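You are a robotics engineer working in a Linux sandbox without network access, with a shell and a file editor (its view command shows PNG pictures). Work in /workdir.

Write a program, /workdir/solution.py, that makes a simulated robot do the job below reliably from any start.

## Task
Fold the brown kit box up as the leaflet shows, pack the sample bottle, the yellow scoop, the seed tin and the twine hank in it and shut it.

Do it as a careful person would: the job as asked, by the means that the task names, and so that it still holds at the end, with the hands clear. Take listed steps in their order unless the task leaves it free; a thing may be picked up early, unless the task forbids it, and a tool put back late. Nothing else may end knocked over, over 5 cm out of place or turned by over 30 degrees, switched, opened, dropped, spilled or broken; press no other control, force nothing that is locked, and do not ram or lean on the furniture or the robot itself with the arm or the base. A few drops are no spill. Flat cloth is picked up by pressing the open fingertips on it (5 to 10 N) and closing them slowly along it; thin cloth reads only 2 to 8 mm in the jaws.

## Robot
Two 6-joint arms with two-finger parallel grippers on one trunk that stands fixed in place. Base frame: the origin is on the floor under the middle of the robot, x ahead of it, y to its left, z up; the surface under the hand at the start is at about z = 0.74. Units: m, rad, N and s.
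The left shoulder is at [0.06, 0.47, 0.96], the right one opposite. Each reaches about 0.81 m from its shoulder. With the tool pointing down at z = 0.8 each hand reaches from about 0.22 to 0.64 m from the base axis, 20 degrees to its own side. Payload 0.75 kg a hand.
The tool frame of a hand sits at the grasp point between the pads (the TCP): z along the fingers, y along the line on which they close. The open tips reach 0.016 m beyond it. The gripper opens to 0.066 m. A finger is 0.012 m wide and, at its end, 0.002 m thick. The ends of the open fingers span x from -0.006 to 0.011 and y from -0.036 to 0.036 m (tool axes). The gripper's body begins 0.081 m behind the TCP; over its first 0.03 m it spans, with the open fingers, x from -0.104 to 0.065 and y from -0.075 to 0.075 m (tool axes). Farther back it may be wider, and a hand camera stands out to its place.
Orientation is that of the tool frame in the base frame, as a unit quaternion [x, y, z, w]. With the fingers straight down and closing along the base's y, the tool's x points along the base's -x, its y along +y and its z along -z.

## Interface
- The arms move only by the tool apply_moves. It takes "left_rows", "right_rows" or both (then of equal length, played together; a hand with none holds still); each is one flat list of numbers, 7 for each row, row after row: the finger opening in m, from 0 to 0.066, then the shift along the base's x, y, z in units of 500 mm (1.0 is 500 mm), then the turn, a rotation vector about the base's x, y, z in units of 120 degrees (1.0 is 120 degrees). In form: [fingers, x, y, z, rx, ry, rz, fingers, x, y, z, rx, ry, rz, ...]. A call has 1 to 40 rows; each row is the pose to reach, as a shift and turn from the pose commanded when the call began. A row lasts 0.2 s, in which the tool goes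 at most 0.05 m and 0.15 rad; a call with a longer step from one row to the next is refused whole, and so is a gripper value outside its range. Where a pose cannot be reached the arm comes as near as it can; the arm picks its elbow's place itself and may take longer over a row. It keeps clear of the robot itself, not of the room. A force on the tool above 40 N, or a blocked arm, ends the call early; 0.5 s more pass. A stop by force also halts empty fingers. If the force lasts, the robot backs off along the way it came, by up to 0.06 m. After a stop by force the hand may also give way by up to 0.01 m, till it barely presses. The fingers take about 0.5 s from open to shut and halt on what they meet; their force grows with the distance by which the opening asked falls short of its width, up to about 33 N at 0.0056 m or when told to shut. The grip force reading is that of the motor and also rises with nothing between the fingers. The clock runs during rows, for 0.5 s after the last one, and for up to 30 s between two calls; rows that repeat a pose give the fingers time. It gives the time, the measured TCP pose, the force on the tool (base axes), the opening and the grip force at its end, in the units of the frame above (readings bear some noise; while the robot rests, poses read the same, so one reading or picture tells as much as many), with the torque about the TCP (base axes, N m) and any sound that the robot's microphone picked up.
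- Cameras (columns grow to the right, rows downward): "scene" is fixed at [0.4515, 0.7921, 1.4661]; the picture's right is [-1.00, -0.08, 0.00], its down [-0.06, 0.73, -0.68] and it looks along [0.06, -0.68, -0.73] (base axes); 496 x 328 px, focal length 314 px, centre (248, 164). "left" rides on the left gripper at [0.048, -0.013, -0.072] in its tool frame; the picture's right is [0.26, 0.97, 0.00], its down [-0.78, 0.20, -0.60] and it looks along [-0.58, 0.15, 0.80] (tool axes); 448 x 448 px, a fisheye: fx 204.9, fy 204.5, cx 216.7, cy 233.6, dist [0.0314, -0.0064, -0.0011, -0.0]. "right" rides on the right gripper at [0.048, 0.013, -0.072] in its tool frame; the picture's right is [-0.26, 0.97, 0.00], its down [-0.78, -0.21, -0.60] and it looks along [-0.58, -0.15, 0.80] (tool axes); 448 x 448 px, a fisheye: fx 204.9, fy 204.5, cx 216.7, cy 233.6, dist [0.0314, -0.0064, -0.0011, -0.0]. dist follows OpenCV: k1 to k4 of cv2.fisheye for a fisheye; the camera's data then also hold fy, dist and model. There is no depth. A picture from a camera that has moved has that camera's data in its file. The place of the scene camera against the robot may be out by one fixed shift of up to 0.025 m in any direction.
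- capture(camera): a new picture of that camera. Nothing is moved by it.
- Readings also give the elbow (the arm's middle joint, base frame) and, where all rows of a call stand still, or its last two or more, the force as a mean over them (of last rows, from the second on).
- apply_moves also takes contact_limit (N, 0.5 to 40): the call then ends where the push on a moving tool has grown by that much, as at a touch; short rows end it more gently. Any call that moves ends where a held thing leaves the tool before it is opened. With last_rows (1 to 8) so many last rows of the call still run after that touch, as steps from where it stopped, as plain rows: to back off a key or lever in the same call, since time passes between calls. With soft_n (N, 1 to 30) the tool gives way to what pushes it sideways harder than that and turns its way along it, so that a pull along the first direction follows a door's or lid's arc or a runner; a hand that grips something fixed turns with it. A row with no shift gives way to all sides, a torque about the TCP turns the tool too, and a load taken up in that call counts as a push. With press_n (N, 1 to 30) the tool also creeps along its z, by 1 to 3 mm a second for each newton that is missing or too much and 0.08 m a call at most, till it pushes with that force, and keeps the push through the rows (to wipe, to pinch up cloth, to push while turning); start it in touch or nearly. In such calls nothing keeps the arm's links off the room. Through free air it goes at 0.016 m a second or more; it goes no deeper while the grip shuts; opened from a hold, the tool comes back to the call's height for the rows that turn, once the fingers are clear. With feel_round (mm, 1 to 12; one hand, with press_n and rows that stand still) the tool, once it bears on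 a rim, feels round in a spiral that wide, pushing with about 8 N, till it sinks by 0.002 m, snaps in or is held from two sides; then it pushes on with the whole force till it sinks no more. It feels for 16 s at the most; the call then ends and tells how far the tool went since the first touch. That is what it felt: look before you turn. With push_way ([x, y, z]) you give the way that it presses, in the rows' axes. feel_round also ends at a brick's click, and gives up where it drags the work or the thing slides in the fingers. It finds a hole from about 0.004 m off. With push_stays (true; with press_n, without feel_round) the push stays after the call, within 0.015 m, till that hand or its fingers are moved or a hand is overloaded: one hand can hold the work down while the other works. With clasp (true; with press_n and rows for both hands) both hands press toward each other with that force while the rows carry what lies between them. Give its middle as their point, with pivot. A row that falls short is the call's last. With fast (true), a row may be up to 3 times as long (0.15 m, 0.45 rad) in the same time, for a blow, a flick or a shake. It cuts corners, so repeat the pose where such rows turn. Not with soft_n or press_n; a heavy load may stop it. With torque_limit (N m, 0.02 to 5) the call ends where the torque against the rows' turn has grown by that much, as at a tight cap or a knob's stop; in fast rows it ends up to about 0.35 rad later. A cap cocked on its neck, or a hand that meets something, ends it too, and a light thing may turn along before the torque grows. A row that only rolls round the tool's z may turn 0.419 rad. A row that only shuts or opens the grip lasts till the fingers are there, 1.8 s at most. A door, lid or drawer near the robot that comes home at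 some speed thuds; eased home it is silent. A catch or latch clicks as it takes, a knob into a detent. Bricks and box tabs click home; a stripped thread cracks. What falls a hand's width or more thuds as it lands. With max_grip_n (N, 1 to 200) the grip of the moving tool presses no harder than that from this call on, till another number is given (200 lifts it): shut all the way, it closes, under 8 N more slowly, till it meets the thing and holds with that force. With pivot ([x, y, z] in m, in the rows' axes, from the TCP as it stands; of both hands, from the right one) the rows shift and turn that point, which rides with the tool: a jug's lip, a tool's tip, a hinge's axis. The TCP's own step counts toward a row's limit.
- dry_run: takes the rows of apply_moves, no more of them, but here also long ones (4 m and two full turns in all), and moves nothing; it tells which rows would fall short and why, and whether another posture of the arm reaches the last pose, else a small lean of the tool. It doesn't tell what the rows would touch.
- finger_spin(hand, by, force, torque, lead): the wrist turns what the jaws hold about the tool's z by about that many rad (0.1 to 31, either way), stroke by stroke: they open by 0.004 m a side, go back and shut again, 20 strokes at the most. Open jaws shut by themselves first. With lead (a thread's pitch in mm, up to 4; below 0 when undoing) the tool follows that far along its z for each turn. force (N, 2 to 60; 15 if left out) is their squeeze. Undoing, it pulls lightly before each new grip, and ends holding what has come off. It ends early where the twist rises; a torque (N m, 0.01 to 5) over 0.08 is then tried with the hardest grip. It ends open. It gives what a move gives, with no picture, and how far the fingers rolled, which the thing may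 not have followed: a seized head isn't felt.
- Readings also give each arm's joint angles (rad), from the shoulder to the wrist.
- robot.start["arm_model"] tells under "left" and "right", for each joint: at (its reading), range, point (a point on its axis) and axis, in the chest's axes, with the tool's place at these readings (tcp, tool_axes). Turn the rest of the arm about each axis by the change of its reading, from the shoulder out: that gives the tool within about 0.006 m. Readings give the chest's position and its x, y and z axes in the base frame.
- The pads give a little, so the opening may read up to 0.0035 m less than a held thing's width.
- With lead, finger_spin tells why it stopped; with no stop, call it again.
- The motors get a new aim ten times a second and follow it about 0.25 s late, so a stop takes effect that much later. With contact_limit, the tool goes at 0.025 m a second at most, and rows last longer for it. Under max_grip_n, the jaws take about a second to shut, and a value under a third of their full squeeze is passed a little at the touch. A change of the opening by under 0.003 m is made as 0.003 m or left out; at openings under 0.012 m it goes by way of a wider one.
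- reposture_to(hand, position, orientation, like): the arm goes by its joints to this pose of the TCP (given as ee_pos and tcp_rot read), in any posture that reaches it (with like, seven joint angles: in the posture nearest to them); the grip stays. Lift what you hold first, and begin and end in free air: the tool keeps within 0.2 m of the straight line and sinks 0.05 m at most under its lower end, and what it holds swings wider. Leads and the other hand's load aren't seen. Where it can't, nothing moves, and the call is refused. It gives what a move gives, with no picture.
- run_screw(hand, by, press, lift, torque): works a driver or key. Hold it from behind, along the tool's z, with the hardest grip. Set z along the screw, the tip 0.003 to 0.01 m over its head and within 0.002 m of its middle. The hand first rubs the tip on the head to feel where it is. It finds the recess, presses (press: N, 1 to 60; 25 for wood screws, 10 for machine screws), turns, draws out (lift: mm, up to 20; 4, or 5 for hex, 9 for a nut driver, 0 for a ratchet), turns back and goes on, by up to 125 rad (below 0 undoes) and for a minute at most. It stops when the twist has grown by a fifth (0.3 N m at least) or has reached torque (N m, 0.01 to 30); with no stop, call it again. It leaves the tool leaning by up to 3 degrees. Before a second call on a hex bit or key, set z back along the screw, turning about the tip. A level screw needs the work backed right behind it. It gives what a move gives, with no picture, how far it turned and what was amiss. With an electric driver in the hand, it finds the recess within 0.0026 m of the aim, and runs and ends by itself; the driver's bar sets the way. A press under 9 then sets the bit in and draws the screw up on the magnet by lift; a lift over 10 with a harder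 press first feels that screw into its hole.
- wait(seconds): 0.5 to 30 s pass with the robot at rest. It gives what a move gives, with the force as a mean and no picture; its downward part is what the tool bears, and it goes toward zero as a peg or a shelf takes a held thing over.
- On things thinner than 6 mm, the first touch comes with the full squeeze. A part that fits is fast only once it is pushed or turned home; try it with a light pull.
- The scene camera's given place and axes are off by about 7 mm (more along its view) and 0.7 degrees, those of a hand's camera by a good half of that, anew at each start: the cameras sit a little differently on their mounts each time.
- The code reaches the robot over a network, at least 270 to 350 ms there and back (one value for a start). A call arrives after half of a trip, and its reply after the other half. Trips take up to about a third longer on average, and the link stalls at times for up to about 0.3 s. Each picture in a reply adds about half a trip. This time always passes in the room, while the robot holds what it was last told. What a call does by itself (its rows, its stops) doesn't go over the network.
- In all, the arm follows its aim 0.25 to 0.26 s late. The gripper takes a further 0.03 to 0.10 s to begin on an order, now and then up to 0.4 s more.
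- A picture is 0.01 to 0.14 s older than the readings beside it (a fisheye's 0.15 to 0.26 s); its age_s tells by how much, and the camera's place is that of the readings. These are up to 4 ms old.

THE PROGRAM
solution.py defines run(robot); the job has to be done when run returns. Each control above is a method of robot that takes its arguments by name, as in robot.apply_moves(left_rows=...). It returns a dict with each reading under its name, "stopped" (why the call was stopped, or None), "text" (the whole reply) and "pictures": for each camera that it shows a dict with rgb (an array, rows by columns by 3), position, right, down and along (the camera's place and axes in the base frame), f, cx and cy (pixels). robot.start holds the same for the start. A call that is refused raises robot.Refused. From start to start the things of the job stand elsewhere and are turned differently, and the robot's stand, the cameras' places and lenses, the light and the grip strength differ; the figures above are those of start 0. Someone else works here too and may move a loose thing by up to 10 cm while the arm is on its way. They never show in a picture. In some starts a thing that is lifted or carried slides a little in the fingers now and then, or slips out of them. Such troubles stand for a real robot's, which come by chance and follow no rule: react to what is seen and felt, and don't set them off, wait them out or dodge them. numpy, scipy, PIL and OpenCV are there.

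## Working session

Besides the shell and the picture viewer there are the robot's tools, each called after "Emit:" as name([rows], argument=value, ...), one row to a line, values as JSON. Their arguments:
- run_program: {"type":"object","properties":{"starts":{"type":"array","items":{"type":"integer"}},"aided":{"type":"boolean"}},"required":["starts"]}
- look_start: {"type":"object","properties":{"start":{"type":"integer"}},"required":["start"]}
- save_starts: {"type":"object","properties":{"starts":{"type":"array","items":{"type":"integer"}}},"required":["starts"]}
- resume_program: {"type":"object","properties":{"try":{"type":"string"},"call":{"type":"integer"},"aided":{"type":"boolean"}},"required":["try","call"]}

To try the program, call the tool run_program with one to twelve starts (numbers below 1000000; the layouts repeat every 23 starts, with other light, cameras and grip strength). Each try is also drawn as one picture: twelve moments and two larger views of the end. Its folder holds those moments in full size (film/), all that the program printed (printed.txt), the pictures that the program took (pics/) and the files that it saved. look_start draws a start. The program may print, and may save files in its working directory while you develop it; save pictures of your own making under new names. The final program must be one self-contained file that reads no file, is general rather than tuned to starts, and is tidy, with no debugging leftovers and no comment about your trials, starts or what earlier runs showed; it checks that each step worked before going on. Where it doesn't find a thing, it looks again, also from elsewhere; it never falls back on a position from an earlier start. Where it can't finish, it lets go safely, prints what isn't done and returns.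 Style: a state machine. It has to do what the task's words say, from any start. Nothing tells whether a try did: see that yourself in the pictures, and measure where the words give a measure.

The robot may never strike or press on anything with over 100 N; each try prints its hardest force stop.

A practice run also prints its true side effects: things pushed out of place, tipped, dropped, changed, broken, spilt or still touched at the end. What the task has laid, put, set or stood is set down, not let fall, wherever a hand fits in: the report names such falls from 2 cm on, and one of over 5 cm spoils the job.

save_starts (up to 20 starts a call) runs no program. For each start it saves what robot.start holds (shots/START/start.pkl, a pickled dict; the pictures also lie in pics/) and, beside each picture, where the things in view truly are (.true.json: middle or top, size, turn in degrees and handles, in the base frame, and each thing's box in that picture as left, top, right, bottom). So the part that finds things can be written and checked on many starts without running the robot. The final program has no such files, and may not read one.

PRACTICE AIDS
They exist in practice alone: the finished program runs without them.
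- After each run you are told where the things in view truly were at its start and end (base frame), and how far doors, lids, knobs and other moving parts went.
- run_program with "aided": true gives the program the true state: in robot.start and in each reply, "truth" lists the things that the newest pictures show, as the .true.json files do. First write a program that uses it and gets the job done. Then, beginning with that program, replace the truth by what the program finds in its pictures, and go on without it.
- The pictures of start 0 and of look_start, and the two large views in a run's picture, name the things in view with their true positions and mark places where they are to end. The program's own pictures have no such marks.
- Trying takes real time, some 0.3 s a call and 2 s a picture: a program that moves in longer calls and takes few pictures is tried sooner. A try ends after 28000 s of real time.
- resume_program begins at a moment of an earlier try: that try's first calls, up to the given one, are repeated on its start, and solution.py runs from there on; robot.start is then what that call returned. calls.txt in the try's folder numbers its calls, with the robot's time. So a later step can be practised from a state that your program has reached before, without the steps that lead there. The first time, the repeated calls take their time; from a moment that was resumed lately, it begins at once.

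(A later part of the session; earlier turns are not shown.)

```bash
cd /workdir && cat dev/lib4.py
```

```text
import math, pickle, re
import numpy as np
import cv2
from scipy.spatial.transform import Rotation as Rot
from scipy.optimize import least_squares
from scipy.ndimage import map_coordinates,gaussian_filter
np.set_printoptions(precision=4,suppress=True,linewidth=200)
rad=math.radians
def Rx(a): c,s=math.cos(a),math.sin(a);return np.array([[1,0,0],[0,c,-s],[0,s,c]])
def Ry(a): c,s=math.cos(a),math.sin(a);return np.array([[c,0,s],[0,1,0],[-s,0,c]])
def Rz(a): c,s=math.cos(a),math.sin(a);return np.array([[c,-s,0],[s,c,0],[0,0,1]])
def rv(R): return Rot.from_matrix(R).as_rotvec()
def mat(v): return Rot.from_rotvec(v).as_matrix()
DOWN=np.diag([-1.,1.,-1.])
SH={'left':np.array([0.06,0.47,0.96]),'right':np.array([0.06,-0.47,0.96])}
SG={'left':-1,'right':1}
LO=np.array([-3.054,-1.815,0.035,-3.054,-1.832,-3.054]);HI=np.array([3.054,1.2217,3.106,3.054,2.199,3.054])
def fk(h,q):
    s=SG[h];R1=Rz(s*q[0]);R2=R1@Ry(q[1]);R3=R2@Ry(q[2]);R=R3@Rz(s*q[3])@Ry(q[4])@Rz(s*q[5])
    e=SH[h]+R2@[0.0596,0,0.3];w=e+R3@[0,0,0.3]
    return w+R@[0,0,0.1997],R
def ik(h,p,R,near=None):
    s=SG[h];w=np.asarray(p)-0.1997*R[:,2]-SH[h]
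    a1=math.atan2(w[1],w[0]);r=math.hypot(w[0],w[1]);D=math.hypot(r,w[2]);L1=0.30586
    c=(L1*L1+D*D-0.09)/(2*L1*D)
    if abs(c)>1: return None
    u=math.atan2(r,w[2])-math.acos(c);psi=math.atan2(r-L1*math.sin(u),w[2]-L1*math.cos(u))
    M=(Rz(a1)@Ry(psi)).T@R
    q5=math.acos(max(-1,min(1,M[2,2])));a4=math.atan2(M[1,2],M[0,2]);a6=math.atan2(M[2,1],-M[2,0])
    q=np.array([s*a1,u-0.1961,psi-u+0.1961,s*a4,q5,s*a6])
    if near is not None:
        best=None
        for c in (q,q*[1,1,1,1,-1,1]+[0,0,0,math.pi,0,math.pi]):
            c=near+(c-near+math.pi)%(2*math.pi)-math.pi
            if best is None or abs(c-near).sum()<abs(best-near).sum(): best=c
        q=best
    return q
KJ=np.array([105,127,225,45,88,10.]);DEAD=np.array([2.8,18.6,7,2.7,3.7,3])/1000;FRIC=np.array([.25,2.32,1.6,.09,.32,.03])
def jac(h,q):
    s=SG[h];R2=Rz(s*q[0])@Ry(q[1]);R3=R2@Ry(q[2]);R4=R3@Rz(s*q[3]);Z=(R4@Ry(q[4]))[:,2]
    e=R2@[0.0596,0,0.3];w=e+R3[:,2]*0.3;p=w+Z*0.1997;ax=np.array([[0,0,s],R2[:,1],R2[:,1],s*R3[:,2],R4[:,1],s*Z])
    return np.r_[np.cross(ax,[p,p,p-e,p-w,p-w,p-w]).T,ax.T]
def sag(h,q):
    a,b=math.sin(q[1]),math.sin(q[1]+q[2]);return -1.4*jac(h,q)[2]/KJ+[0,0.017*a+0.0133*b,0.004*b,0,0,0]
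def bias(q):
    a,b=math.sin(q[1]),math.sin(q[1]+q[2]);return np.array([0,-.66*a-.55*b,-.29*b,0,0,0])
LOGF=open('out.txt','w') if __name__!='__main__' else None
DETF=open('det.txt','w') if __name__!='__main__' else None
def det(*a): print(*a,file=DETF,flush=True)
def log(*a):
    det(*a)
    print(*a,file=LOGF,flush=True)
class Stop(Exception): pass
class Arm:
    def __init__(s,h):
        s.h=h;s.mid=np.zeros(6);s.w=np.zeros(6);s.s=np.zeros(6);s.still=np.zeros(6);s.lost=True
        s.dp=np.zeros(3);s.D=np.eye(3);s.g=0.066
class Bot:
    def __init__(s,robot,state=None):
        s.r=robot;s.pinned=None;s.last=robot.start;s.log=[];s.texts=[];s.calls=[];s.T={};s.A={h:Arm(h) for h in SH}
        for h,a in s.A.items(): s.resync(h);a.g=s.last[h+'_gripper_width']
        s.upd(robot.start);s.trk=Tracker();s.seen={}
    def upd(s,r):
        for t in r.get('truth',[]) or []: s.T[t['name'].replace('brown kit box ','')]=t
    def qm(s,h):
        q=np.array(s.last[h+'_joint angles'])[[0,1,3,4,5,6]]
        return ik(h,s.last[h+'_ee_pos'],fk(h,q)[1],q)
    def meas(s,h):
        return np.array(s.last[h+'_ee_pos']),fk(h,np.array(s.last[h+'_joint angles'])[[0,1,3,4,5,6]])[1]
    def true(s,h):
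        a=s.A[h];p,R=s.meas(h);return p+a.dp,a.D@R
    def read(s,h): return np.array(s.last.get(h+'_mean force',s.last[h+'_contact_force']))
    def felt(s,h,sign=None):
        q=s.qm(h);return s.read(h)+(np.linalg.inv(jac(h,q).T)@(FRIC*(s.A[h].s if sign is None else sign)+bias(q)))[:3]
    def guess(s,h):
        q=s.qm(h);F=s.read(h);M=np.array(s.last[h+'_moment'])-np.cross(0.1997*fk(h,q)[1][:,2],F)
        return fk(h,q-sag(h,q)-(jac(h,q).T@np.r_[F,M]+bias(q))/KJ)
    def resync(s,h):
        a=s.A[h];q=s.qm(h);a.cmd=s.guess(h);a.q=q;a.pose=s.true(h);a.s=np.zeros(6);a.w=np.zeros(6);a.lost=True
    def repost(s,h,p,R):
        a=s.A[h];q=ik(h,p-a.dp,a.D.T@R);c=fk(h,q-sag(h,q))
        s.last=s.r.reposture_to(hand=h,position=[float(x) for x in c[0]],orientation=[float(x) for x in Rot.from_matrix(c[1]).as_quat()],like=[float(x) for x in np.insert(q,2,0)])
        a.cmd=c;a.q=q;a.pose=(np.array(p,float),R);a.s=np.zeros(6);a.mid[:]=0;a.lost=False
    def expand(s,h,wps,v,w):
        a=s.A[h];p,R=a.pose;g=a.g;out=[];W=a.w
        for wp in wps:
            p1=p if wp[0] is None else np.asarray(wp[0],float);R1=R if wp[1] is None else wp[1];g1=g if len(wp)<3 or wp[2] is None else wp[2]
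            d=rv(R1@R.T);n=max(1,math.ceil(np.linalg.norm(p1-p)/v-1e-6),math.ceil(np.linalg.norm(d)/w-1e-6),wp[3] if len(wp)>3 else 1)
            W1=wp[4] if len(wp)>4 else W if wp[0] is None else np.zeros(6)
            for i in range(1,n+1): out.append((p+(p1-p)*i/n,mat(d*i/n)@R,g+(g1-g)*i/n,W+(W1-W)*i/n))
            p,R,g,W=p1,R1,g1,W1
        return out
    def move(s,v=0.024,w=0.11,opts={},adapt=False,go_on=True,**hs):
        seq={h:s.expand(h,x,v,w) for h,x in hs.items()};n=max(len(x) for x in seq.values());aims={};plan={}
        for h,x in seq.items():
            x+=[x[-1]]*(n-len(x));a=s.A[h];q=a.q;plan[h]=[]
            for p,R,g,W in x:
                q=ik(h,p-a.dp,a.D.T@R,q)
                if q is None or (q>HI).any() or (q<LO).any() or abs(q[4])<0.2: raise RuntimeError(f'unreachable {h} {p} {q}')
                plan[h].append(q)
        for h,x in seq.items():
            a=s.A[h];aims[h]=[]
            for q,(p,R,g,W) in zip(plan[h],x):
                dq=q-a.q;a.still=np.where(abs(dq)<0.0005,a.still+1,0);a.s=np.clip(a.s+dq/0.002,-1,1)
                if np.linalg.norm(W[:3])>1: a.s=np.where(a.still>1,a.s*0.3,a.s)
                a.q=q;aims[h].append(fk(h,q-a.mid-sag(h,q)+DEAD*a.s+jac(h,q).T@W/KJ)+(g,))
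            a.pose=x[-1][:2];a.g=x[-1][2];a.w=x[-1][3]
        i=0;rows={h:[] for h in seq};prev={h:s.A[h].cmd for h in seq}
        for k in range(n):
            m=max(max(np.linalg.norm(aims[h][k][0]-prev[h][0])/0.048,np.linalg.norm(rv(aims[h][k][1]@prev[h][1].T))/0.145) for h in seq);m=max(1,math.ceil(m))
            for h in seq:
                p,R,g=aims[h][k];p0,R0=prev[h][:2];d=rv(R@R0.T)
                rows[h]+=[(p0+(p-p0)*j/m,mat(d*j/m)@R0,g) for j in range(1,m+1)];prev[h]=aims[h][k]
        n=len(next(iter(rows.values())))
        while i<n:
            k=min(n,i+40)
            for h,x in rows.items():
                for j in range(i,k):
                    if np.linalg.norm(rv(x[j][1]@s.A[h].cmd[1].T))>2.6: k=j;break
            arg={}
            for h,x in rows.items():
                p0,R0=s.A[h].cmd;r=[]
                for p,R,g in x[i:k]: r+=[min(0.066,max(0.,float(g)))]+list(map(float,(p-p0)/0.5))+list(map(float,rv(R@R0.T)/rad(120)))
                arg[h+'_rows']=r
            s.last=s.r.apply_moves(**arg,**opts)
            for h,x in rows.items(): s.A[h].cmd=x[k-1][:2]
            for l in s.last['text'].split('\n'):
                if not l.startswith(('clock','left_','right_','chest','left joints','right joints','stops so')): (det if 'held thing' in l else log)('  !',l[11:70] if l.startswith('stopped') else l[:150],k-i)
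            if s.last['stopped']:
                keep={h:(s.A[h].pose,s.A[h].q,s.A[h].w) for h in seq}
                for h in seq: s.resync(h)
                if not('held thing' in s.last['text'] and go_on):
                    det(s.last['text'].split('\n')[0:2],[l for l in s.last['text'].split('\n') if 'stopped' in l or 'contact' in l])
                    if s.pinned and 'right' not in seq:
                        s.resync('right');w=s.pinned;s.pinned=None;s.move(right=[w[:3]+(3,w[4]),(None,None,None,2)]);s.pinned=w;det('repinned',s.read('right'))
                    return False
                for h in seq: s.A[h].pose,s.A[h].q,s.A[h].w=keep[h]
                j=int(re.search(r'stopped in row (\d+)',s.last['text']).group(1));i=min(i+j,n-1)
                while max(max(np.linalg.norm(rows[h][i][0]-s.A[h].cmd[0])/0.048,np.linalg.norm(rv(rows[h][i][1]@s.A[h].cmd[1].T))/0.145) for h in seq)>1:
                    for h in seq: (p,R,g),(p0,R0)=rows[h][i],s.A[h].cmd;rows[h].insert(i,((p+p0)/2,mat(rv(R@R0.T)/2)@R0,g))
                    n+=1
                continue
            i=k
            for h in seq:
                a=s.A[h];p,R=s.guess(h);m=s.meas(h);off=np.linalg.norm(p-a.cmd[0])*1000,np.linalg.norm(rv(R@a.cmd[1].T))*1000
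                s.texts.append((s.last['clock'],h,np.round(off),np.round([np.linalg.norm(m[0]-a.cmd[0])*1000,np.linalg.norm(rv(m[1]@a.cmd[1].T))*1000]),s.last['text']))
        for h in seq:
            a=s.A[h];e=s.qm(h)-a.q
            s.calls.append(dict(h=h,q=a.q.copy(),e=e,s=a.s.copy(),aim=a.q-a.mid+DEAD*a.s,adapt=adapt,F=s.last.get(h+'_mean force')))
            if adapt: a.mid=0.5*a.mid+0.5*(a.mid+e)*(1 if a.lost else 0.7)
        return True
    def cap(s,c,tag=''):
        r=s.r.capture(camera=c);s.texts.append((r.get('clock'),c,None,None,r['text']));s.upd(r);pic=r['pictures'][c]
        s.log.append(dict(cam=c,tag=tag,pic=pic,truth=r.get('truth'),last={k:v for k,v in s.last.items() if k not in('pictures','truth','text')}))
        return pic
    def save(s): pickle.dump(s.log,open('log.pkl','wb'));pickle.dump(s.calls,open('calls.pkl','wb'));pickle.dump(s.texts,open('texts.pkl','wb'))
    def st(s,h,tag=''):
        p,R=s.true(h);c,C=s.A[h].pose
        log(tag,h[0],'z',p[2].round(4),'err',((p-c)*1000).round(1),np.degrees(rv(R@C.T)).round(1),'F',np.array(s.last.get(h+'_mean force',s.last[h+'_contact_force'])).round(0),'g',s.last[h+'_gripper_width'],s.last[h+'_grasp_force'])
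    def angles(s):
        b=s.T['brown kit box']
        log('   box',b['centre'],b['yaw'],b['tilt'],{''.join(x[0] for x in n.split()):t['now'] for n,t in s.T.items() if 'now' in t and abs(t['now'])>0.5})
    def frame(s):
        c,R=s.trk.box();return c/1000,R
def project(pic,P,pose=None):
    C=np.array([pic['right'],pic['down'],pic['along']]);o=pic['position']
    if pose is not None: o,C=pose[0],pose[1].T
    X=(np.asarray(P)-o)@C.T
    if 'dist' in pic:
        r=np.hypot(X[...,0],X[...,1]);th=np.arctan2(r,X[...,2]);k=pic['dist'];t2=th*th
        s=th*(1+t2*(k[0]+t2*(k[1]+t2*(k[2]+t2*k[3]))))/np.maximum(r,1e-9)
        return np.stack([pic['f']*X[...,0]*s+pic['cx'],pic['fy']*X[...,1]*s+pic['cy']],-1)
    return np.stack([pic['f']*X[...,0]/X[...,2]+pic['cx'],pic['f']*X[...,1]/X[...,2]+pic['cy']],-1)
FINGER=np.array([[[1.4,-59.8,16],[9.8,-33,16],[-0.4,-33,16],[-36.4,-46.1,16]],[[1.7,68.9,16],[9.8,33,16],[-0.4,33,16],[-32.1,53.8,16]]])/1000
def mountfit(B,h,pic):
    p,R=B.meas(h);o=R.T@(pic['position']-p);C=R.T@np.array([pic['right'],pic['down'],pic['along']]).T
    P=[];N=[];F=[];sg=np.array([1,-SG[h],1]);half=B.last[h+'_gripper_width']/2
    for f in (0,1):
        m=FINGER[f]*sg;m[:,1]-=np.sign(m[1,1])*(0.033-half);cen=m.mean(0)
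        for a,b,ts in ((m[1],m[0],np.arange(1.5,12,1)),(m[1],m[2],np.arange(2,8.5,0.6)),(m[2],m[3],np.arange(2,14,1.2))):
            d=(b-a)/np.linalg.norm(b-a);n=np.array([d[1],-d[0],0]);n*=np.sign(n@(a-cen))
            for t in ts: P.append(a+d*t/1000);N.append(n);F.append(d)
    P=np.array(P);N=np.array(N);F=np.array(F);S=pic['rgb'].astype(float).sum(2);I=gaussian_filter(np.log(S+30),0.6);S=gaussian_filter(S,0.5)
    pr=lambda X,d:project(pic,X,(o+d,C));u=pr(P,0);t=pr(P+F*5e-4,0)-u;n=np.c_[t[:,1],-t[:,0]];n/=np.linalg.norm(n,axis=1)[:,None];n*=np.sign((n*(pr(P+N*5e-4,0)-u)).sum(1))[:,None]
    g=lambda I,q:map_coordinates(I,[q[...,1],q[...,0]],order=1)
    a=np.arange(-9,9.1,1.0)/1000;ds=np.stack(np.meshgrid(a,a,a*1.6),-1).reshape(-1,3)@C.T;u=project(pic,P-ds[:,None],(o,C))
    sc=np.clip(g(I,u+2.5*n)-g(I,u-2.5*n),-.5,.7).mean(1)+np.clip(g(I,u+n)-g(I,u-n),-.5,.7).mean(1);d=ds[sc.argmax()]
    for i in range(3):
        s=np.arange(-3,3.01,.25);u=pr(P,d);w=np.maximum(np.gradient(g(S,u[:,None]+n[:,None]*s[:,None]),axis=1),0)**2+1e-9;E=u+n*((w*s).sum(1)/w.sum(1))[:,None]
        r=least_squares(lambda x:((pr(P,x/1000)-E)*n).sum(1),d*1000,loss='cauchy',f_scale=0.5);d=r.x/1000
    B.A[h].mount=d;det('mount',h,(d*1000).round(1),sc.max().round(2),np.median(abs(r.fun)).round(2))
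class Crease:
    def __init__(s,c,Rb,at,out,cam):
        s.o=c+Rb@np.array([at[0],at[1],0])/1000;s.ex=Rb@np.array([out[0],out[1],0.]);s.xt=Rb@np.array([cam[0],cam[1],0.])
    def pose(s,x,z,tilt,g,gc=None,side=-1,N=0,n=1,T=0,on=None):
        t=rad(tilt);Z=s.ex*math.sin(t)-np.array([0,0,math.cos(t)]);u=s.ex*math.cos(t)+np.array([0,0,math.sin(t)])
        R=np.array([s.xt,np.cross(Z,s.xt),Z]).T
        arm=(side*u*g/2+16*Z+4.7*s.xt)/1000;F=np.array([0,0,-N])-T*s.ex
        return s.o+(s.ex*x+np.array([0,0,z]))/1000-arm,R,(g if gc is None else gc)/1000,n,np.r_[F,np.cross(arm if on is None else arm+(on-side)*u*g/2000,F)]
    def tips(s,B,h):
        p,R=B.true(h);g=B.last[h+'_gripper_width'];out=[]
        for k in (1,-1):
            t=p+R@[0.0047,k*g/2,0.016]-s.o;out.append([round(float(t@s.ex*1000),1),round(float(t[2]*1000),1)])
        return sorted(out)
    def tilt(s,B,h):
        Z=B.true(h)[1][:,2];return math.degrees(math.atan2(Z@s.ex,-Z[2]))
```

```bash
cd /workdir && cat dev/exp.py dev/f4.py
```

```text
HOLD=(None,None,None,2)
def grip(B,h): return round(B.last[h+'_gripper_width']*1000,1),B.last[h+'_grasp_force']
def short(n): return n[:2]+n[-1] if n[-1] in 'LR' else n[:3]
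def look(B,h,tag='',aid=True):
    pic=B.cap(h,str(tag));a=B.A[h];T=B.trk;p,R=B.meas(h)
    if not hasattr(a,'mount'): mountfit(B,h,pic)
    if h in B.seen:
        p0,R0=B.seen[h];d=np.linalg.norm(p-p0)/0.05+np.linalg.norm(rv(R@R0.T))/0.3;T.loosen(HAND[h],np.array([1,1,1,.5,.5,.5])*min(0.5+d,3))
    B.seen[h]=(p,R);b=B.T['brown kit box'];t=1+b['tilt']
    for i,v,sd in ((0,b['centre'][0]*1000,1),(1,b['centre'][1]*1000,1),(5,b['yaw'],.5)): T.set(i,v,sd)
    T.set(2,b['centre'][2]*1000-1.5 if b['centre'][2]>0.7425 else 740,.2 if b['centre'][2]<0.7425 else 1);T.set(3,0,b['tilt']+.1);T.set(4,0,b['tilt']+.1)
    for n,w in TRUTH.items():
        if w in B.T: T.set(n,B.T[w]['now'],.5)
    v=View(pic,p,R,a.mount);q=T.update([(h,v)]);B.log[-1].update(x=T.x.copy(),mount=a.mount,pR=(p,R))
    old=(a.dp,a.D);a.dp,a.D=T.hand(h);a.pose=(a.pose[0]+a.dp-old[0],a.D@old[1].T@a.pose[1])
    return q
def state(B):
    b=B.T['brown kit box']
    return f"box {int(b['centre'][0]*1000)},{int(b['centre'][1]*1000)},{int(b['centre'][2]*1000)-741} {int(b['yaw'])} t{b['tilt']} "+' '.join(f"{short(n)}={B.T[w]['now']}" for n,w in TRUTH.items() if w in B.T and abs(B.T[w]['now'])>0.9 and (B.T[w]['now']!=B.said.get(n) or 0)) + (B.said.update({n:B.T[w]['now'] for n,w in TRUTH.items() if w in B.T}) or '')
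def rep(B,h,K,tag,cal=False):
    if cal: q=look(B,h,tag)
    else: B.cap(h,str(tag))
    (det if tag in('top','drag') else log)(tag,K.tips(B,h) if K else '',force(B,h,K),'g',*grip(B,h),state(B),(q[0],round(q[1],2)) if cal else '')
def crease(B,at,out,cam):
    return Crease(*B.frame(),at,out,cam)
def run(robot):
    B=Bot(robot);B.said={}
    try: job(B)
    except Exception:
        import traceback;log(traceback.format_exc()[-500:])
    B.save()
def straddle(K,L,a,th,beta,sq=0,N=0,n=1,side=-1):
    t,b=rad(th),rad(beta);e=(L-a)*math.sin(b)-3*math.cos(b);g=(L-a)*math.cos(b)+3*math.sin(b)-0.05*e
    x,z=a*math.cos(t)-1.5*math.sin(t),1.5+a*math.sin(t)+1.5*math.cos(t)
    if side>0: return K.pose(x+g*math.cos(t-b),z+g*math.sin(t-b),th-beta,g-sq,side=1,n=n)
    return K.pose(x,z,th-beta,g,g-sq,N=N,n=n)

FLAPS={'sideR':((101.5,0),(1,0),43.5),'sideL':((-101.5,0),(-1,0),43.5),'inner':((0,-109.5),(0,-1),46.5),'flap':((0,232.5),(0,1),35),'wingR':((96.6,185),(1,0),33.4),'wingL':((-96.6,185),(-1,0),33.4)}
def angle(B,n): return B.T[TRUTH[n]]['now']+(B.T[TRUTH['top']]['now'] if n=='inner' else 0)
def pick_cam(B,h,at,out,poses):
    best=None
    for s in (1,-1):
        cam=(-out[1]*s,out[0]*s);K=crease(B,at,out,cam);q=B.A[h].q;cost=0
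        for a in poses:
            q1=ik(h,*K.pose(*a)[:2])
            if q1 is None or (q1>HI-.08).any() or (q1<LO+.08).any() or q1[4]<0.3: cost=1e9;break
            cost+=abs(q1-q).max()+0.5*abs(q1[5]);q=q1
        if best is None or cost<best[0]: best=(cost,cam)
    return best[1] if best[0]<1e8 else None
def travel(B,h,p,R,g):
    a=B.A[h];z=max(p[2],a.pose[0][2],0.825)
    if a.lost: B.move(**{h:[(np.r_[a.pose[0][:2],z],None)]});B.repost(h,np.r_[p[:2],z],R)
    q0=ik(h,np.r_[a.pose[0][:2],z]-a.dp,a.D.T@a.pose[1],a.q);q1=ik(h,np.r_[p[:2],z]-a.dp,a.D.T@R)
    n=max(1,int(abs(q1-q0).max()/0.3));way=[(np.r_[a.pose[0][:2],z],None)]
    for i in range(1,n+1):
        P,Q=fk(h,q0+(q1-q0)*i/n);way.append((np.r_[(P+a.dp)[:2],z],a.D@Q,g))
    B.move(v=0.045,w=0.14,adapt=True,**{h:way+[(p,R,g),HOLD]})
def bite(L,d,th,e):
    x=L*math.cos(rad(th))+d+1.5*math.sin(rad(th));y=L*math.sin(rad(th))-1.5-1.5*math.cos(rad(th));r=math.hypot(x,y)
    return math.degrees(math.atan2(y,x)-math.asin(e/r)),math.sqrt(r*r-e*e)
def force(B,h,K=None):
    F=B.felt(h)
    if K: F=[F@K.ex,F@K.xt,F[2]]
    return f'{np.linalg.norm(B.read(h)):.0f}:'+','.join(f'{x:.0f}' for x in F)
def lever(B,h,name,cam,N=14,top=54):
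    at,out,L=FLAPS[name];K=crease(B,at,out,cam)
    travel(B,h,*K.pose(L+3,20,-2,66,side=1)[:3]);look(B,h,'hover');K=crease(B,at,out,cam);th0=angle(B,name)
    if th0>19: return th0
    xe=L*math.cos(rad(th0))+1.5*math.sin(rad(th0));d=66-xe-2.5;t=-2.0;e=max(0,L*math.sin(rad(th0))-0.7)
    B.move(v=0.008,**{h:[K.pose(-d,10,t,66),K.pose(-d,3,t,66),K.pose(-d,3,t,66,N=N,T=1,n=3),HOLD]});t0=K.tilt(B,h)
    look(B,h,'down');K=crease(B,at,out,cam);tp=K.tips(B,h);t1=K.tilt(B,h);K.o=K.o+[0,0,(tp[0][1]-3)/1000]
    r=K.o[:2]-SH[h][:2];psi=math.degrees(math.acos(unit(r)@K.ex[:2]));d=-tp[0][0];g=66-max(0,tp[1][0]-xe-2.5);ps=[]
    for i in range(4):
        g-=5.3 if i==0 else 3.1
        B.move(**{h:[K.pose(-d,3,t,B.A[h].g*1000,N=N,T=2,n=2),K.pose(-d,3,t,d+xe,g,N=N,T=2),HOLD]});w,f=grip(B,h);ps.append((w,f,round(K.tilt(B,h),1)));d=min(d,w-xe+1)
        if f>6: break
        t+=0.5
    out=[];off=t+2.6-0.6;th=th0
    if f>4:
        for stop in (th0+15,top):
            way=[]
            while th<stop:
                th+=2.5 if stop<top else 4;t,gc=bite(L,d,th,e)
                if gc-g<(3.4 if th<th0+4 else 4.4): g-=3.1;d-=0.3
                way.append(K.pose(-d,3,t+off,gc,g,N=N,T=min(7,2+(th-th0))))
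            ok=B.move(**{h:way+[HOLD]});B.cap(h);out.append((round(angle(B,name)),grip(B,h)[1],force(B,h)))
            if grip(B,h)[1]<2 or not ok: break
    t=K.tilt(B,h);w=grip(B,h)[0]
    B.move(**{h:[K.pose(-d,3,t,w,w+3,N=3,n=2),K.pose(-d,5,t,min(w+8,66),n=2),K.pose(-d,20,max(t-10,0),66,n=2),K.pose(-d,45,0,66),HOLD]});look(B,h,'free')
    log(f'{name} psi{psi:.0f} r{np.linalg.norm(r):.2f} from {th0:.1f} t {t0:.1f}/{t1:.1f}',tp,ps,out,'->',round(angle(B,name),1));return angle(B,name)
def W(B,p): c,Rb=B.frame();return c+Rb@np.array(p,float)/1000
def drag(B,h,at,to):
  for i in range(2):
    c,Rb=B.frame();d=np.r_[np.array(to)-c[:2],0]
    if np.linalg.norm(d)<0.014: return
    cam=pick_cam(B,h,at,(1,0),[(0,3,0,40)]);K=crease(B,at,(1,0),cam)
    travel(B,h,*K.pose(0,15,0,40,side=0)[:3]);a=[K.pose(0,3,0,40,side=0),K.pose(0,3,0,40,side=0,N=6,n=2)];K.o=K.o+d+unit(d)*0.008
    B.move(v=0.016,**{h:a+[K.pose(0,3,0,40,side=0,N=6),HOLD]});det('   lag',K.tips(B,h));K.o=K.o-unit(d)*0.008
    B.move(**{h:[K.pose(0,3,0,40,side=0,n=2),K.pose(0,60,0,66,side=0),HOLD]});rep(B,h,None,'drag',1)
def twist(B,h,name,cam,tilt=54,N=2):
    at,out,L=FLAPS[name];K=crease(B,at,out,cam);th=angle(B,name);t0=max(th-48,-25);be=th-t0;xe=L*math.cos(rad(th))+1
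    a=L-27
    while 1.5+a*math.sin(rad(th))+1.5+((L-a)*math.cos(rad(be))+2)*math.sin(rad(t0))<2.5: a+=0.5
    travel(B,h,*K.pose(xe+5,L*math.sin(rad(th))+8,t0,40,side=1)[:3]);look(B,h,'above');K=crease(B,at,out,cam);a2=max(a,L-23)
    way=[K.pose(xe+3,4,t0,40,side=1),straddle(K,L,a,th,be,-12,side=1),straddle(K,L,a,th,be,n=2)]+[straddle(K,L,a+1,th+k,be) for k in (10,20,30)]
    B.move(v=0.009,**{h:way+[HOLD]});rep(B,h,K,'   in')
    way=[straddle(K,L,a2,t+b,b,sq,N=N) for t,b,sq in ((t0+35,58,1),(t0+39,66,2),(t0+43,74,3),(t0+49,82,4),(36,88,6),(tilt,90,8))]
    B.move(w=0.09,**{h:way+[HOLD]});rep(B,h,K,'   twist')
    B.move(w=0.12,**{h:[straddle(K,L,a2,t+90,90,8,N=1) for t in (40,25,10)]+[K.pose(0,a2+2,0,20,side=0,n=2),K.pose(0,70,0,40,side=0),HOLD]});rep(B,h,None,'   free',1)
def two(B,I,O,sign,N=0,gc=None,n=1):
    """Tips at I and O (box mm)."""
    I,O=W(B,I),W(B,O);g=np.linalg.norm(O-I);y=(O-I)/g;Z=unit(-UP+y*y[2]);y=y*sign;R=np.array([np.cross(y,Z),y,Z]).T
    p=(I+O)/2-R@[0.0047,0,0.016];F=np.array([0,0,-N])
    return p,R,g if gc is None else gc/1000,n,np.r_[F,np.cross(I-p,F)]
def ear(B,h,sx,sy,N=10):
    P=np.array([24,29.]);loc=lambda q,z:(sx*(101.5-q[0]),sy*(63.3-q[1]),z)
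    path=[(-21,-14),(-9,-20),(6,-22),(20,-14),(28,-2),(31,12),(29.5,22.5)];best=None
    for sign in (1,-1):
        qs=[ik(h,*two(B,loc(P,3),loc(q,6),sign)[:2]) for q in path]
        if any(q is None for q in qs): continue
        cost=max(abs(q[5]) for q in qs)+10*max(abs(a-b).max()>2 for a,b in zip(qs,qs[1:]))
        if best is None or cost<best[0]: best=(cost,sign)
    sign=best[1];pose=lambda q,z,up=0,**k:two(B,loc(P,3+up),loc(q,z+up),sign,**k)
    travel(B,h,*pose(path[0],7,52)[:3]);rep(B,h,None,'ear',1)
    zs=[3+np.linalg.norm(P-q)*0.07 for q in path]
    B.move(v=0.012,**{h:[pose(path[0],7,52),pose(path[0],7),pose(path[0],7,N=N,n=2)]+[pose(q,z,N=N,n=2) for q,z in zip(path[1:5],zs[1:])]+[HOLD]});rep(B,h,None,'   90')
    B.move(**{h:[pose(q,z,N=N,n=2) for q,z in zip(path[5:],zs[5:])]+[pose(path[-1],zs[-1],N=N,gc=2,n=2),HOLD]});rep(B,h,None,'   in')
    B.move(**{h:[pose(path[5],zs[5],N=N,n=2),pose(path[4],zs[4],N=N,n=2),pose(path[3],zs[3],N=4,n=2),pose(path[3],zs[3],3,n=2),pose(path[3],zs[3],60),HOLD]});rep(B,h,None,'   free',1)
def raise_flap(B,h,name,**k):
    at,out,L=FLAPS[name];cam=pick_cam(B,h,at,out,[(-20,30,0,66),(-20,3,45,60),(15,10,-20,20),(-15,15,54,5)])
    for i in range(4):
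        if lever(B,h,name,cam)>19: break
    twist(B,h,name,cam,**k)
def wake(B,h='left'):
    B.cap('scene');B.repost('right',np.array([0.35,-0.3,0.95]),DOWN);B.repost(h,np.array([0.42,0.25,0.93]),DOWN);rep(B,h,None,'top',1)
FLAT=-2.3;DWELL=0;GROOVE=999
def kept(th): return max(0,0.63*th-8.7)
def dirn(a): return np.array([math.cos(rad(a)),math.sin(rad(a))])
class Flap:
    """A panel seen along its crease: u outward, z up, in mm."""
    def __init__(s,B,name):
        s.name=name;s.at,s.out,s.L=SPOTS[name];s.rest=(B.trk.angle('top'),B.trk.angle('inner'))
    def outline(s,th):
        a,b=s.rest;links={'front':[(43,th),(7,th+a),(0.1,th+a+b)]}.get(s.name,[(s.L,th)]);p=np.array([0,1.5]);pts=[]
        for l,a in links: pts+=[p+x*dirn(a)+1.5*dirn(a-90) for x in np.linspace(0,l,int(l)+2)];p=p+l*dirn(a)
        return np.array(pts)
    def corner(s,th): return s.outline(th)[-1]
    def kept(s,th): return kept(th)
    def gap(s,d,th,t):
        r=s.outline(th)-[-d,3];u=r@dirn(t);up=r@dirn(t+90)>-0.3;up[-1]=True
        return u[up].max()
    def lean(s,d,th,e):
        r=s.outline(min(th,110))-[-d,3];x,z=r[-1];a,b=s.outline(th)[-10]-[-d,3]
        t=math.degrees(math.atan2(z,x)-math.asin(min(e/math.hypot(x,z),1)))+max(0,th-110)*0.6
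        return min(t,50,max(12,math.degrees(math.atan2(b,a))) if th>100 else 50)
def settle(B,h):
    if np.linalg.norm(B.true(h)[0]-B.A[h].pose[0])>0.011: log('  ! off');p,R=B.A[h].pose;B.resync(h);B.move(**{h:[(p,R),HOLD]})
#        squeeze, lifts from (<2, <6, more), set for a full fold, end, need, farthest inner tip
RECIPE={'sid':(12,(28,45,58),19,140,72,26),'win':(12,(28,45,58),5,164,86,38),'fla':(17,(28,45,58),5,168,88,40),'inn':(14,(38,52,66),19,142,58,23),'fro':(16,(40,50,60),12,88,33,26)}
def fold(B,h,name,cam,N=14,TT=4):
    S=Flap(B,name);at,out=S.at,S.out;K=crease(B,at,out,cam);th0=angle(B,name);P,lifts,ripe,end,need,far=RECIPE[name[:3]]
    room=lambda th:min(63.3-S.outline(min(th,90))[:,0].max(),far if name!='inner' or th<GROOVE else 0.5);high=lambda th:(62 if name=='front' else 0)+max(25,S.corner(th)[1]+12)
    D=room(th0);D0=min(D,60-max(chain(th0,*S.rest,39.5)[0],0)) if name=='front' else D;travel(B,h,*K.pose(-D0,high(th0),FLAT,66)[:3]);look(B,h,'hover');K=crease(B,at,out,cam)
    if D0<D: B.move(v=0.012,**{h:[K.pose(-D0,high(th0),FLAT,66),K.pose(-D0,9+43*math.sin(rad(th0))/2,FLAT,66),K.pose(-D,8,FLAT,66,T=2,n=4)]})
    r=K.o[:2]-SH[h][:2];line=f'{name} psi{math.degrees(math.acos(unit(r)@K.ex[:2])):.0f} r{np.linalg.norm(r):.2f}';det(line);way=[];t0=B.last['clock']
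    for cycle in range(10):
        groove=name=='inner' and D<2;zt=3+groove*7*math.sin(rad(S.rest[0]));B.move(v=0.008,**{h:way+[K.pose(-D,zt,FLAT,66),K.pose(-D,zt,FLAT,66,N=N*(0.5 if groove else 1),n=2,T=-4*groove),(None,None,None,3)]});f0=force(B,h,K);c0=K.o.copy()
        look(B,h,'down');K=crease(B,at,out,cam);tp=K.tips(B,h);slid=(K.o-c0)@K.ex*1000;th0=angle(B,name);d=-tp[0][0];t=FLAT;line+=f' {th0:.0f}';S=Flap(B,name)
        if abs(tp[0][1]-zt)>5 or d<(5 if name!='inner' else -4):
            line+=' miss';det('  miss',tp);D=room(th0);way=[K.pose(-D,high(th0),FLAT,66,n=4)];continue
        K.o=K.o+[0,0,(tp[0][1]-3)/1000]
        xe=S.outline(min(th0,90))[:,0].max();e=S.corner(th0)[1];g=min(d+xe,63.5)+0.3;ps=[];soft=th0>=12
        if not soft:
            for i in range(4):
                g-=3.1
                B.move(**{h:[K.pose(-d,3,t,d+xe,g,N=N,T=TT),HOLD]});w,f=grip(B,h);ps.append(f)
                if f>(P-2 if th0<2 else 4): break
                t+=0.4
            d=min(d,w-xe+1+f/15)
        else: g=grip(B,h)[0]
        full=th0>ripe;line+=f" {'Z' if full else 'A' if th0<2 else 'B'}"
        top=end if full else lifts[int(th0>=2)+int(th0>=6)] if name!='inner' else min(96,42+th0*2.8);th=th0-2.5*soft;up=[];off=t-S.lean(d,th0,e) if th0<60 else 0
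        while th<top:
            th=min(top,th+(2.5 if th<min(th0+25,50) else 4.5 if th<70 else 7));t=S.lean(d,th,e)+off*max(0,1-(th-th0)/70) if th0<60 else min(FLAT+(th-th0),S.lean(d,th,0))
            G=S.gap(d,th,t);sq=np.interp(th,[20,60,100],[P/4.5,P/6.5,2.5])+(3 if th<65 or name=='front' else 0)
            if G-g<sq: g-=max(3.1,sq-(G-g));d-=0.5*(th<70)
            up.append((th,t,G,(-d,3,t,G,max(g,0),-1,N,1,-4 if groove else np.interp(th,[0,60,130,160],[TT,max(5,TT*0.7),5,1]))))
        ok=True;cuts=[0]+[i for i in range(1,len(up)-2) if int(up[i][1]/17)>int(up[i-1][1]/17) and up[i][0]>45 and full]+[len(up)]
        for i,j in zip(cuts,cuts[1:]):
            rows=[K.pose(*u[3]) for u in up[i:j]];ok=B.move(opts=dict(max_grip_n=P),**{h:rows[:1]+[HOLD]*int(soft and i==0)+rows[1:]+[HOLD]*int(full and j==len(up))})
            if not ok: break
            e=B.true(h)[0]+B.true(h)[1]@[0.0047,0,0.016]-B.A[h].pose[0]-B.A[h].pose[1]@[0.0047,0,0.016];K.o=K.o+np.clip(e,-0.004,0.004)*0.8;det('     seg',round(up[j-1][0]),(np.array([e@K.ex,e@K.xt,e[2]])*1000).round(1),force(B,h,K),grip(B,h))
        DWELL and B.r.wait(seconds=DWELL);B.cap(h,name);a=(round(angle(B,name)),[round(angle(B,k)) for k in ('top','fearR','fearL')]*(name in('inner','front')),grip(B,h),force(B,h,K),K.tips(B,h)[0],round(K.tilt(B,h)));way=[];low=S.kept(top)
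        line+=f'>{a[0]:.0f}'+'!'*int(a[0]<top-12)
        if ok:
            for th,t,G,_ in up[-2::-1]:
                if th<low-2: break
                if th<70 and len(way)%2==0 and th>low+8: way.append(None);continue
                if G-g>np.interp(th-low,[0,15],[4.5,5.5]): g+=max(3.1,G-g-3)
                way.append(K.pose(-d,3,t,G,g,N=N*0.65,T=min(2,(th-low)/4)))
            way=[w for w in way if w]
        else: t=K.tilt(B,h);G=grip(B,h)[0]
        way+=[K.pose(-d,3,t,G,min(66,G+5),N=N/3,n=2)]
        det(f'  {th0:.1f} I{tp[0]} s{slid:.0f} {f0}',ps,'->',top,*a,'' if ok else 'STOP')
        if full:
            G=min(66,d+max(0,S.outline(low)[:,0].max())+12);t=max(low-90,FLAT)
            B.move(opts=dict(max_grip_n=200),**{h:way+[K.pose(-d,6,t,G,n=2),K.pose(-d,max(62,S.corner(low)[1]+15+35*(name=='front')),0,G),HOLD]});look(B,h,'free');th0=angle(B,name);way=[];K=crease(B,at,out,cam);D=room(th0)
            if th0>=need: break
            way=[K.pose(-D,max(58,high(th0)),FLAT,66,n=3)]
        else:
            B.move(opts=dict(max_grip_n=200),**{h:way+[K.pose(-d,6,max(FLAT,t-6),66,n=2),K.pose(-d,8,FLAT,66,n=2),HOLD]});settle(B,h);look(B,h,'up');K=crease(B,at,out,cam);th0=angle(B,name);S=Flap(B,name);D=room(th0);way=[K.pose(-D,8+5*(D<2),FLAT,66,n=2)]
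    else: B.move(**{h:way+[K.pose(-D,62,0,66)]})
    log(line,f'= {th0:.0f} in {B.last["clock"]-t0:.0f}s');return th0>=need
def hull(B):
    fr=panel_frames(B.trk.x[ANG]);return np.concatenate([np.c_[np.array(PANELS[n][3]),np.zeros(len(PANELS[n][3]))]@fr[0][k].T+fr[1][k] for k,n in enumerate(NAMES)])[:,:2]/1000
SPOTS=dict(FLAPS,inner=((0,-116.5),(0,-1),39.5),front=((0,-66.5),(0,-1),46),fearR=((90,-55),None,0),fearL=((-90,-55),None,0),bearR=((90,55),None,0),bearL=((-90,55),None,0))
def ease(c,yaw,name):
    """How well the left arm works at this panel, for boxes at c turned by yaw: under 0 it cannot."""
    at,out,L=SPOTS[name];z=np.exp(1j*np.radians(yaw));p=c+z*complex(*at)/1000;u=p-complex(*SH['left'][:2]);r=abs(u)
    m=[(r-0.30)/0.09,(0.56-r)/0.07,(p.real-0.31)/0.02,(0.545-p.imag)/0.02]
    if out:
        ex=z*complex(*out);psi=np.degrees(abs(np.angle(ex/u)));e=p+ex*(L+4)/1000;w=p-ex*0.17
        m+=[(psi-36)/25,(e.real-0.305)/0.015,(0.545-e.imag)/0.015,(0.575-abs(w-complex(*SH['left'][:2])))/0.06,(w.real-0.27)/0.03,(abs(w-complex(*SH['left'][:2]))-0.24)/0.05,(0.66-w.real)/0.03,0.3+(165-psi)/45]
        if name=='front': m+=[(125-psi)/25]
    return np.minimum(np.min(m,0),1)
def arrange(B,names,turn=True):
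    c,Rb=B.frame();c0=complex(*c[:2]);y0=B.trk.x[5]
    if min(ease(c0,y0,n) for n in names[:1+(names[0]=='inner')])>(0.45 if turn else 0.15): return
    X,Y,A=np.meshgrid(np.arange(0.33,0.56,0.01),np.arange(0.16,0.52,0.01),y0+(np.arange(-175,176,5.) if turn else np.zeros(1)),indexing='ij');C=(X+1j*Y).ravel();A=A.ravel()
    H=hull(B);P=C[:,None]+np.exp(1j*np.radians(A))[:,None]*(H[:,0]+1j*H[:,1]);now=c0+np.exp(1j*rad(y0))*(H[:,0]+1j*H[:,1])
    ok=(P.imag.min(1)>min(0.14,now.imag.min() if not turn else 1))&(P.real.max(1)<0.665)&(P.real.min(1)>0.2);score=0;run=np.ones(len(C),bool)
    for i,n in enumerate(names):
        e=ease(C,A,n);run&=e>(0.55 if i else 0.1);score=score+run*((0.3+e)*(2 if i==0 else 0.6))
    score=np.where(ok,score-abs(A-y0)/300-abs(C-c0)*2,-9)
    for k in np.argsort(-score)[:600:3]:
        plan=carry_plan(B,C[k],A[k]) if turn else 1
        if plan: break
    det('arrange',names[0],np.round(C[k],2),round(A[k]),[round(float(ease(C[k],A[k],n)),1) for n in names])
    if turn: carry(B,*plan)
    else: drag(B,'left',(0,0),(C[k].real,C[k].imag))
def carry_plan(B,to,yaw,h='left'):
    c,Rb=B.frame();c0=complex(*c[:2]);y0=B.trk.x[5];best=None;n=max(2,int(abs(yaw-y0)/12),int(abs(to-c0)/0.03));H=hull(B);H=H[:,0]+1j*H[:,1];path=[]
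    for f in np.linspace(0,1,n+1):
        a=y0+(yaw-y0)*f;z=np.exp(1j*rad(a));mid=(c0+np.exp(1j*rad(y0))*0.05j)*(1-f)+(to+np.exp(1j*rad(yaw))*0.05j)*f;p=mid-z*0.05j;P=p+z*H
        if 0<f<1: p+=1j*max(0,min(0.14,(c0+np.exp(1j*rad(y0))*H).imag.min())-P.imag.min())-max(0,P.real.max()-0.665)
        path.append((np.array([p.real,p.imag,0.74]),Rz(rad(a))))
    for name in ('sideR','sideL'):
        th=angle(B,name);at,out,L=FLAPS[name];at=(at[0],25)
        if th<60: continue
        for s in (1,-1):
            pose=lambda fr,a,g,up=0,at=at,out=out,s=s,th=th:Crease(*fr,at,out,(0,s)).pose(a*math.cos(rad(th)),1.5+a*math.sin(rad(th))+up,(th-90)*0.7,g,side=0)[:3]
            qs=[ik(h,*pose(path[0],62,0)[:2])]+[ik(h,*pose(fr,20,0)[:2]) for fr in path]+[ik(h,*pose(path[-1],62,0)[:2])]
            if any(q is None for q in qs): continue
            qs=np.unwrap(qs,axis=0);cost=abs(qs[:,5]).max()+0.3*abs(qs[0]-B.A[h].q).max()
            if (qs>HI-.1).any() or (qs<LO+.1).any() or qs[:,4].min()<0.32 or min(pose(fr,20,0)[0][0] for fr in path)<0.28: continue
            if best is None or cost<best[0]: best=(cost,pose)
    return best and (best[1],path)
def carry(B,pose,path,h='left'):
    travel(B,h,*pose(B.frame(),58,36));look(B,h,'carry');fr=B.frame()
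    B.move(v=0.012,**{h:[pose(fr,20,36),pose(fr,20,0)+(3,),HOLD]});w=grip(B,h)
    B.move(v=0.02,w=0.1,**{h:[pose(fr,20,0,4)]+[pose(f,20,0,4) for f in path[1:]]+[pose(path[-1],20,0,1)+(3,),pose(path[-1],20,36,1)+(3,),pose(path[-1],60,36),HOLD]});look(B,h,'carried')
    det('  carried',w,state(B),f't={B.last["clock"]:.0f}')
def do_fold(B,name,**k):
    h='left';at,out,L=SPOTS[name];cam=pick_cam(B,h,at,out,[(-20,30,0,66),(-20,3,15,60),(-20,3,30,60),(-25,3,50,20)]);return fold(B,h,name,cam,**k)
def ear(B,name,N=15,h='left'):
    sx,sy=np.sign(SPOTS[name][0]);P=np.array([12,33.]);loc=lambda q,z:(sx*(101.5-q[0]),sy*(63.3-q[1]),z)
    path=[(-36,-8),(-24,-19),(-9,-24),(6,-23),(20,-14),(28,-2),(29,8),(28.5,14)];best=None
    for sign in (1,-1):
        qs=[ik(h,*two(B,loc(P,3),loc(q,6),sign)[:2]) for q in path]
        if any(q is None for q in qs): continue
        cost=max(abs(q[5]) for q in qs)+10*max(abs(a-b).max()>2 for a,b in zip(qs,qs[1:]))
        if best is None or cost<best[0]: best=(cost,sign)
    sign=best[1];pose=lambda q,z,up=0,**k:two(B,loc(P,3+up),loc(q,z+up),sign,**k);t0=B.last['clock']
    travel(B,h,*pose(path[0],7,52)[:3]);look(B,h,'ear');y0=B.trk.x[5];zs=[3+np.linalg.norm(P-q)*0.07 for q in path]
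    B.move(v=0.012,**{h:[pose(path[0],7,52),pose(path[0],7),pose(path[0],7,N=N,n=2)]+[pose(q,z,N=N,n=2) for q,z in zip(path[1:],zs[1:])]+[HOLD]});B.cap(h,name);a=angle(B,name),grip(B,h),force(B,h)
    B.move(**{h:[pose(path[k],zs[k],N=N,n=2) for k in (6,5)]+[pose(path[4],zs[4],N=N,n=2),pose((12,-24),7,N=4,n=2),pose((12,-24),7,3,n=2),pose((12,-24),7,60),HOLD]});look(B,h,'free')
    log(name,*a,'=',angle(B,name),f'turned {B.trk.x[5]-y0:.0f} in {B.last["clock"]-t0:.0f}s')
```

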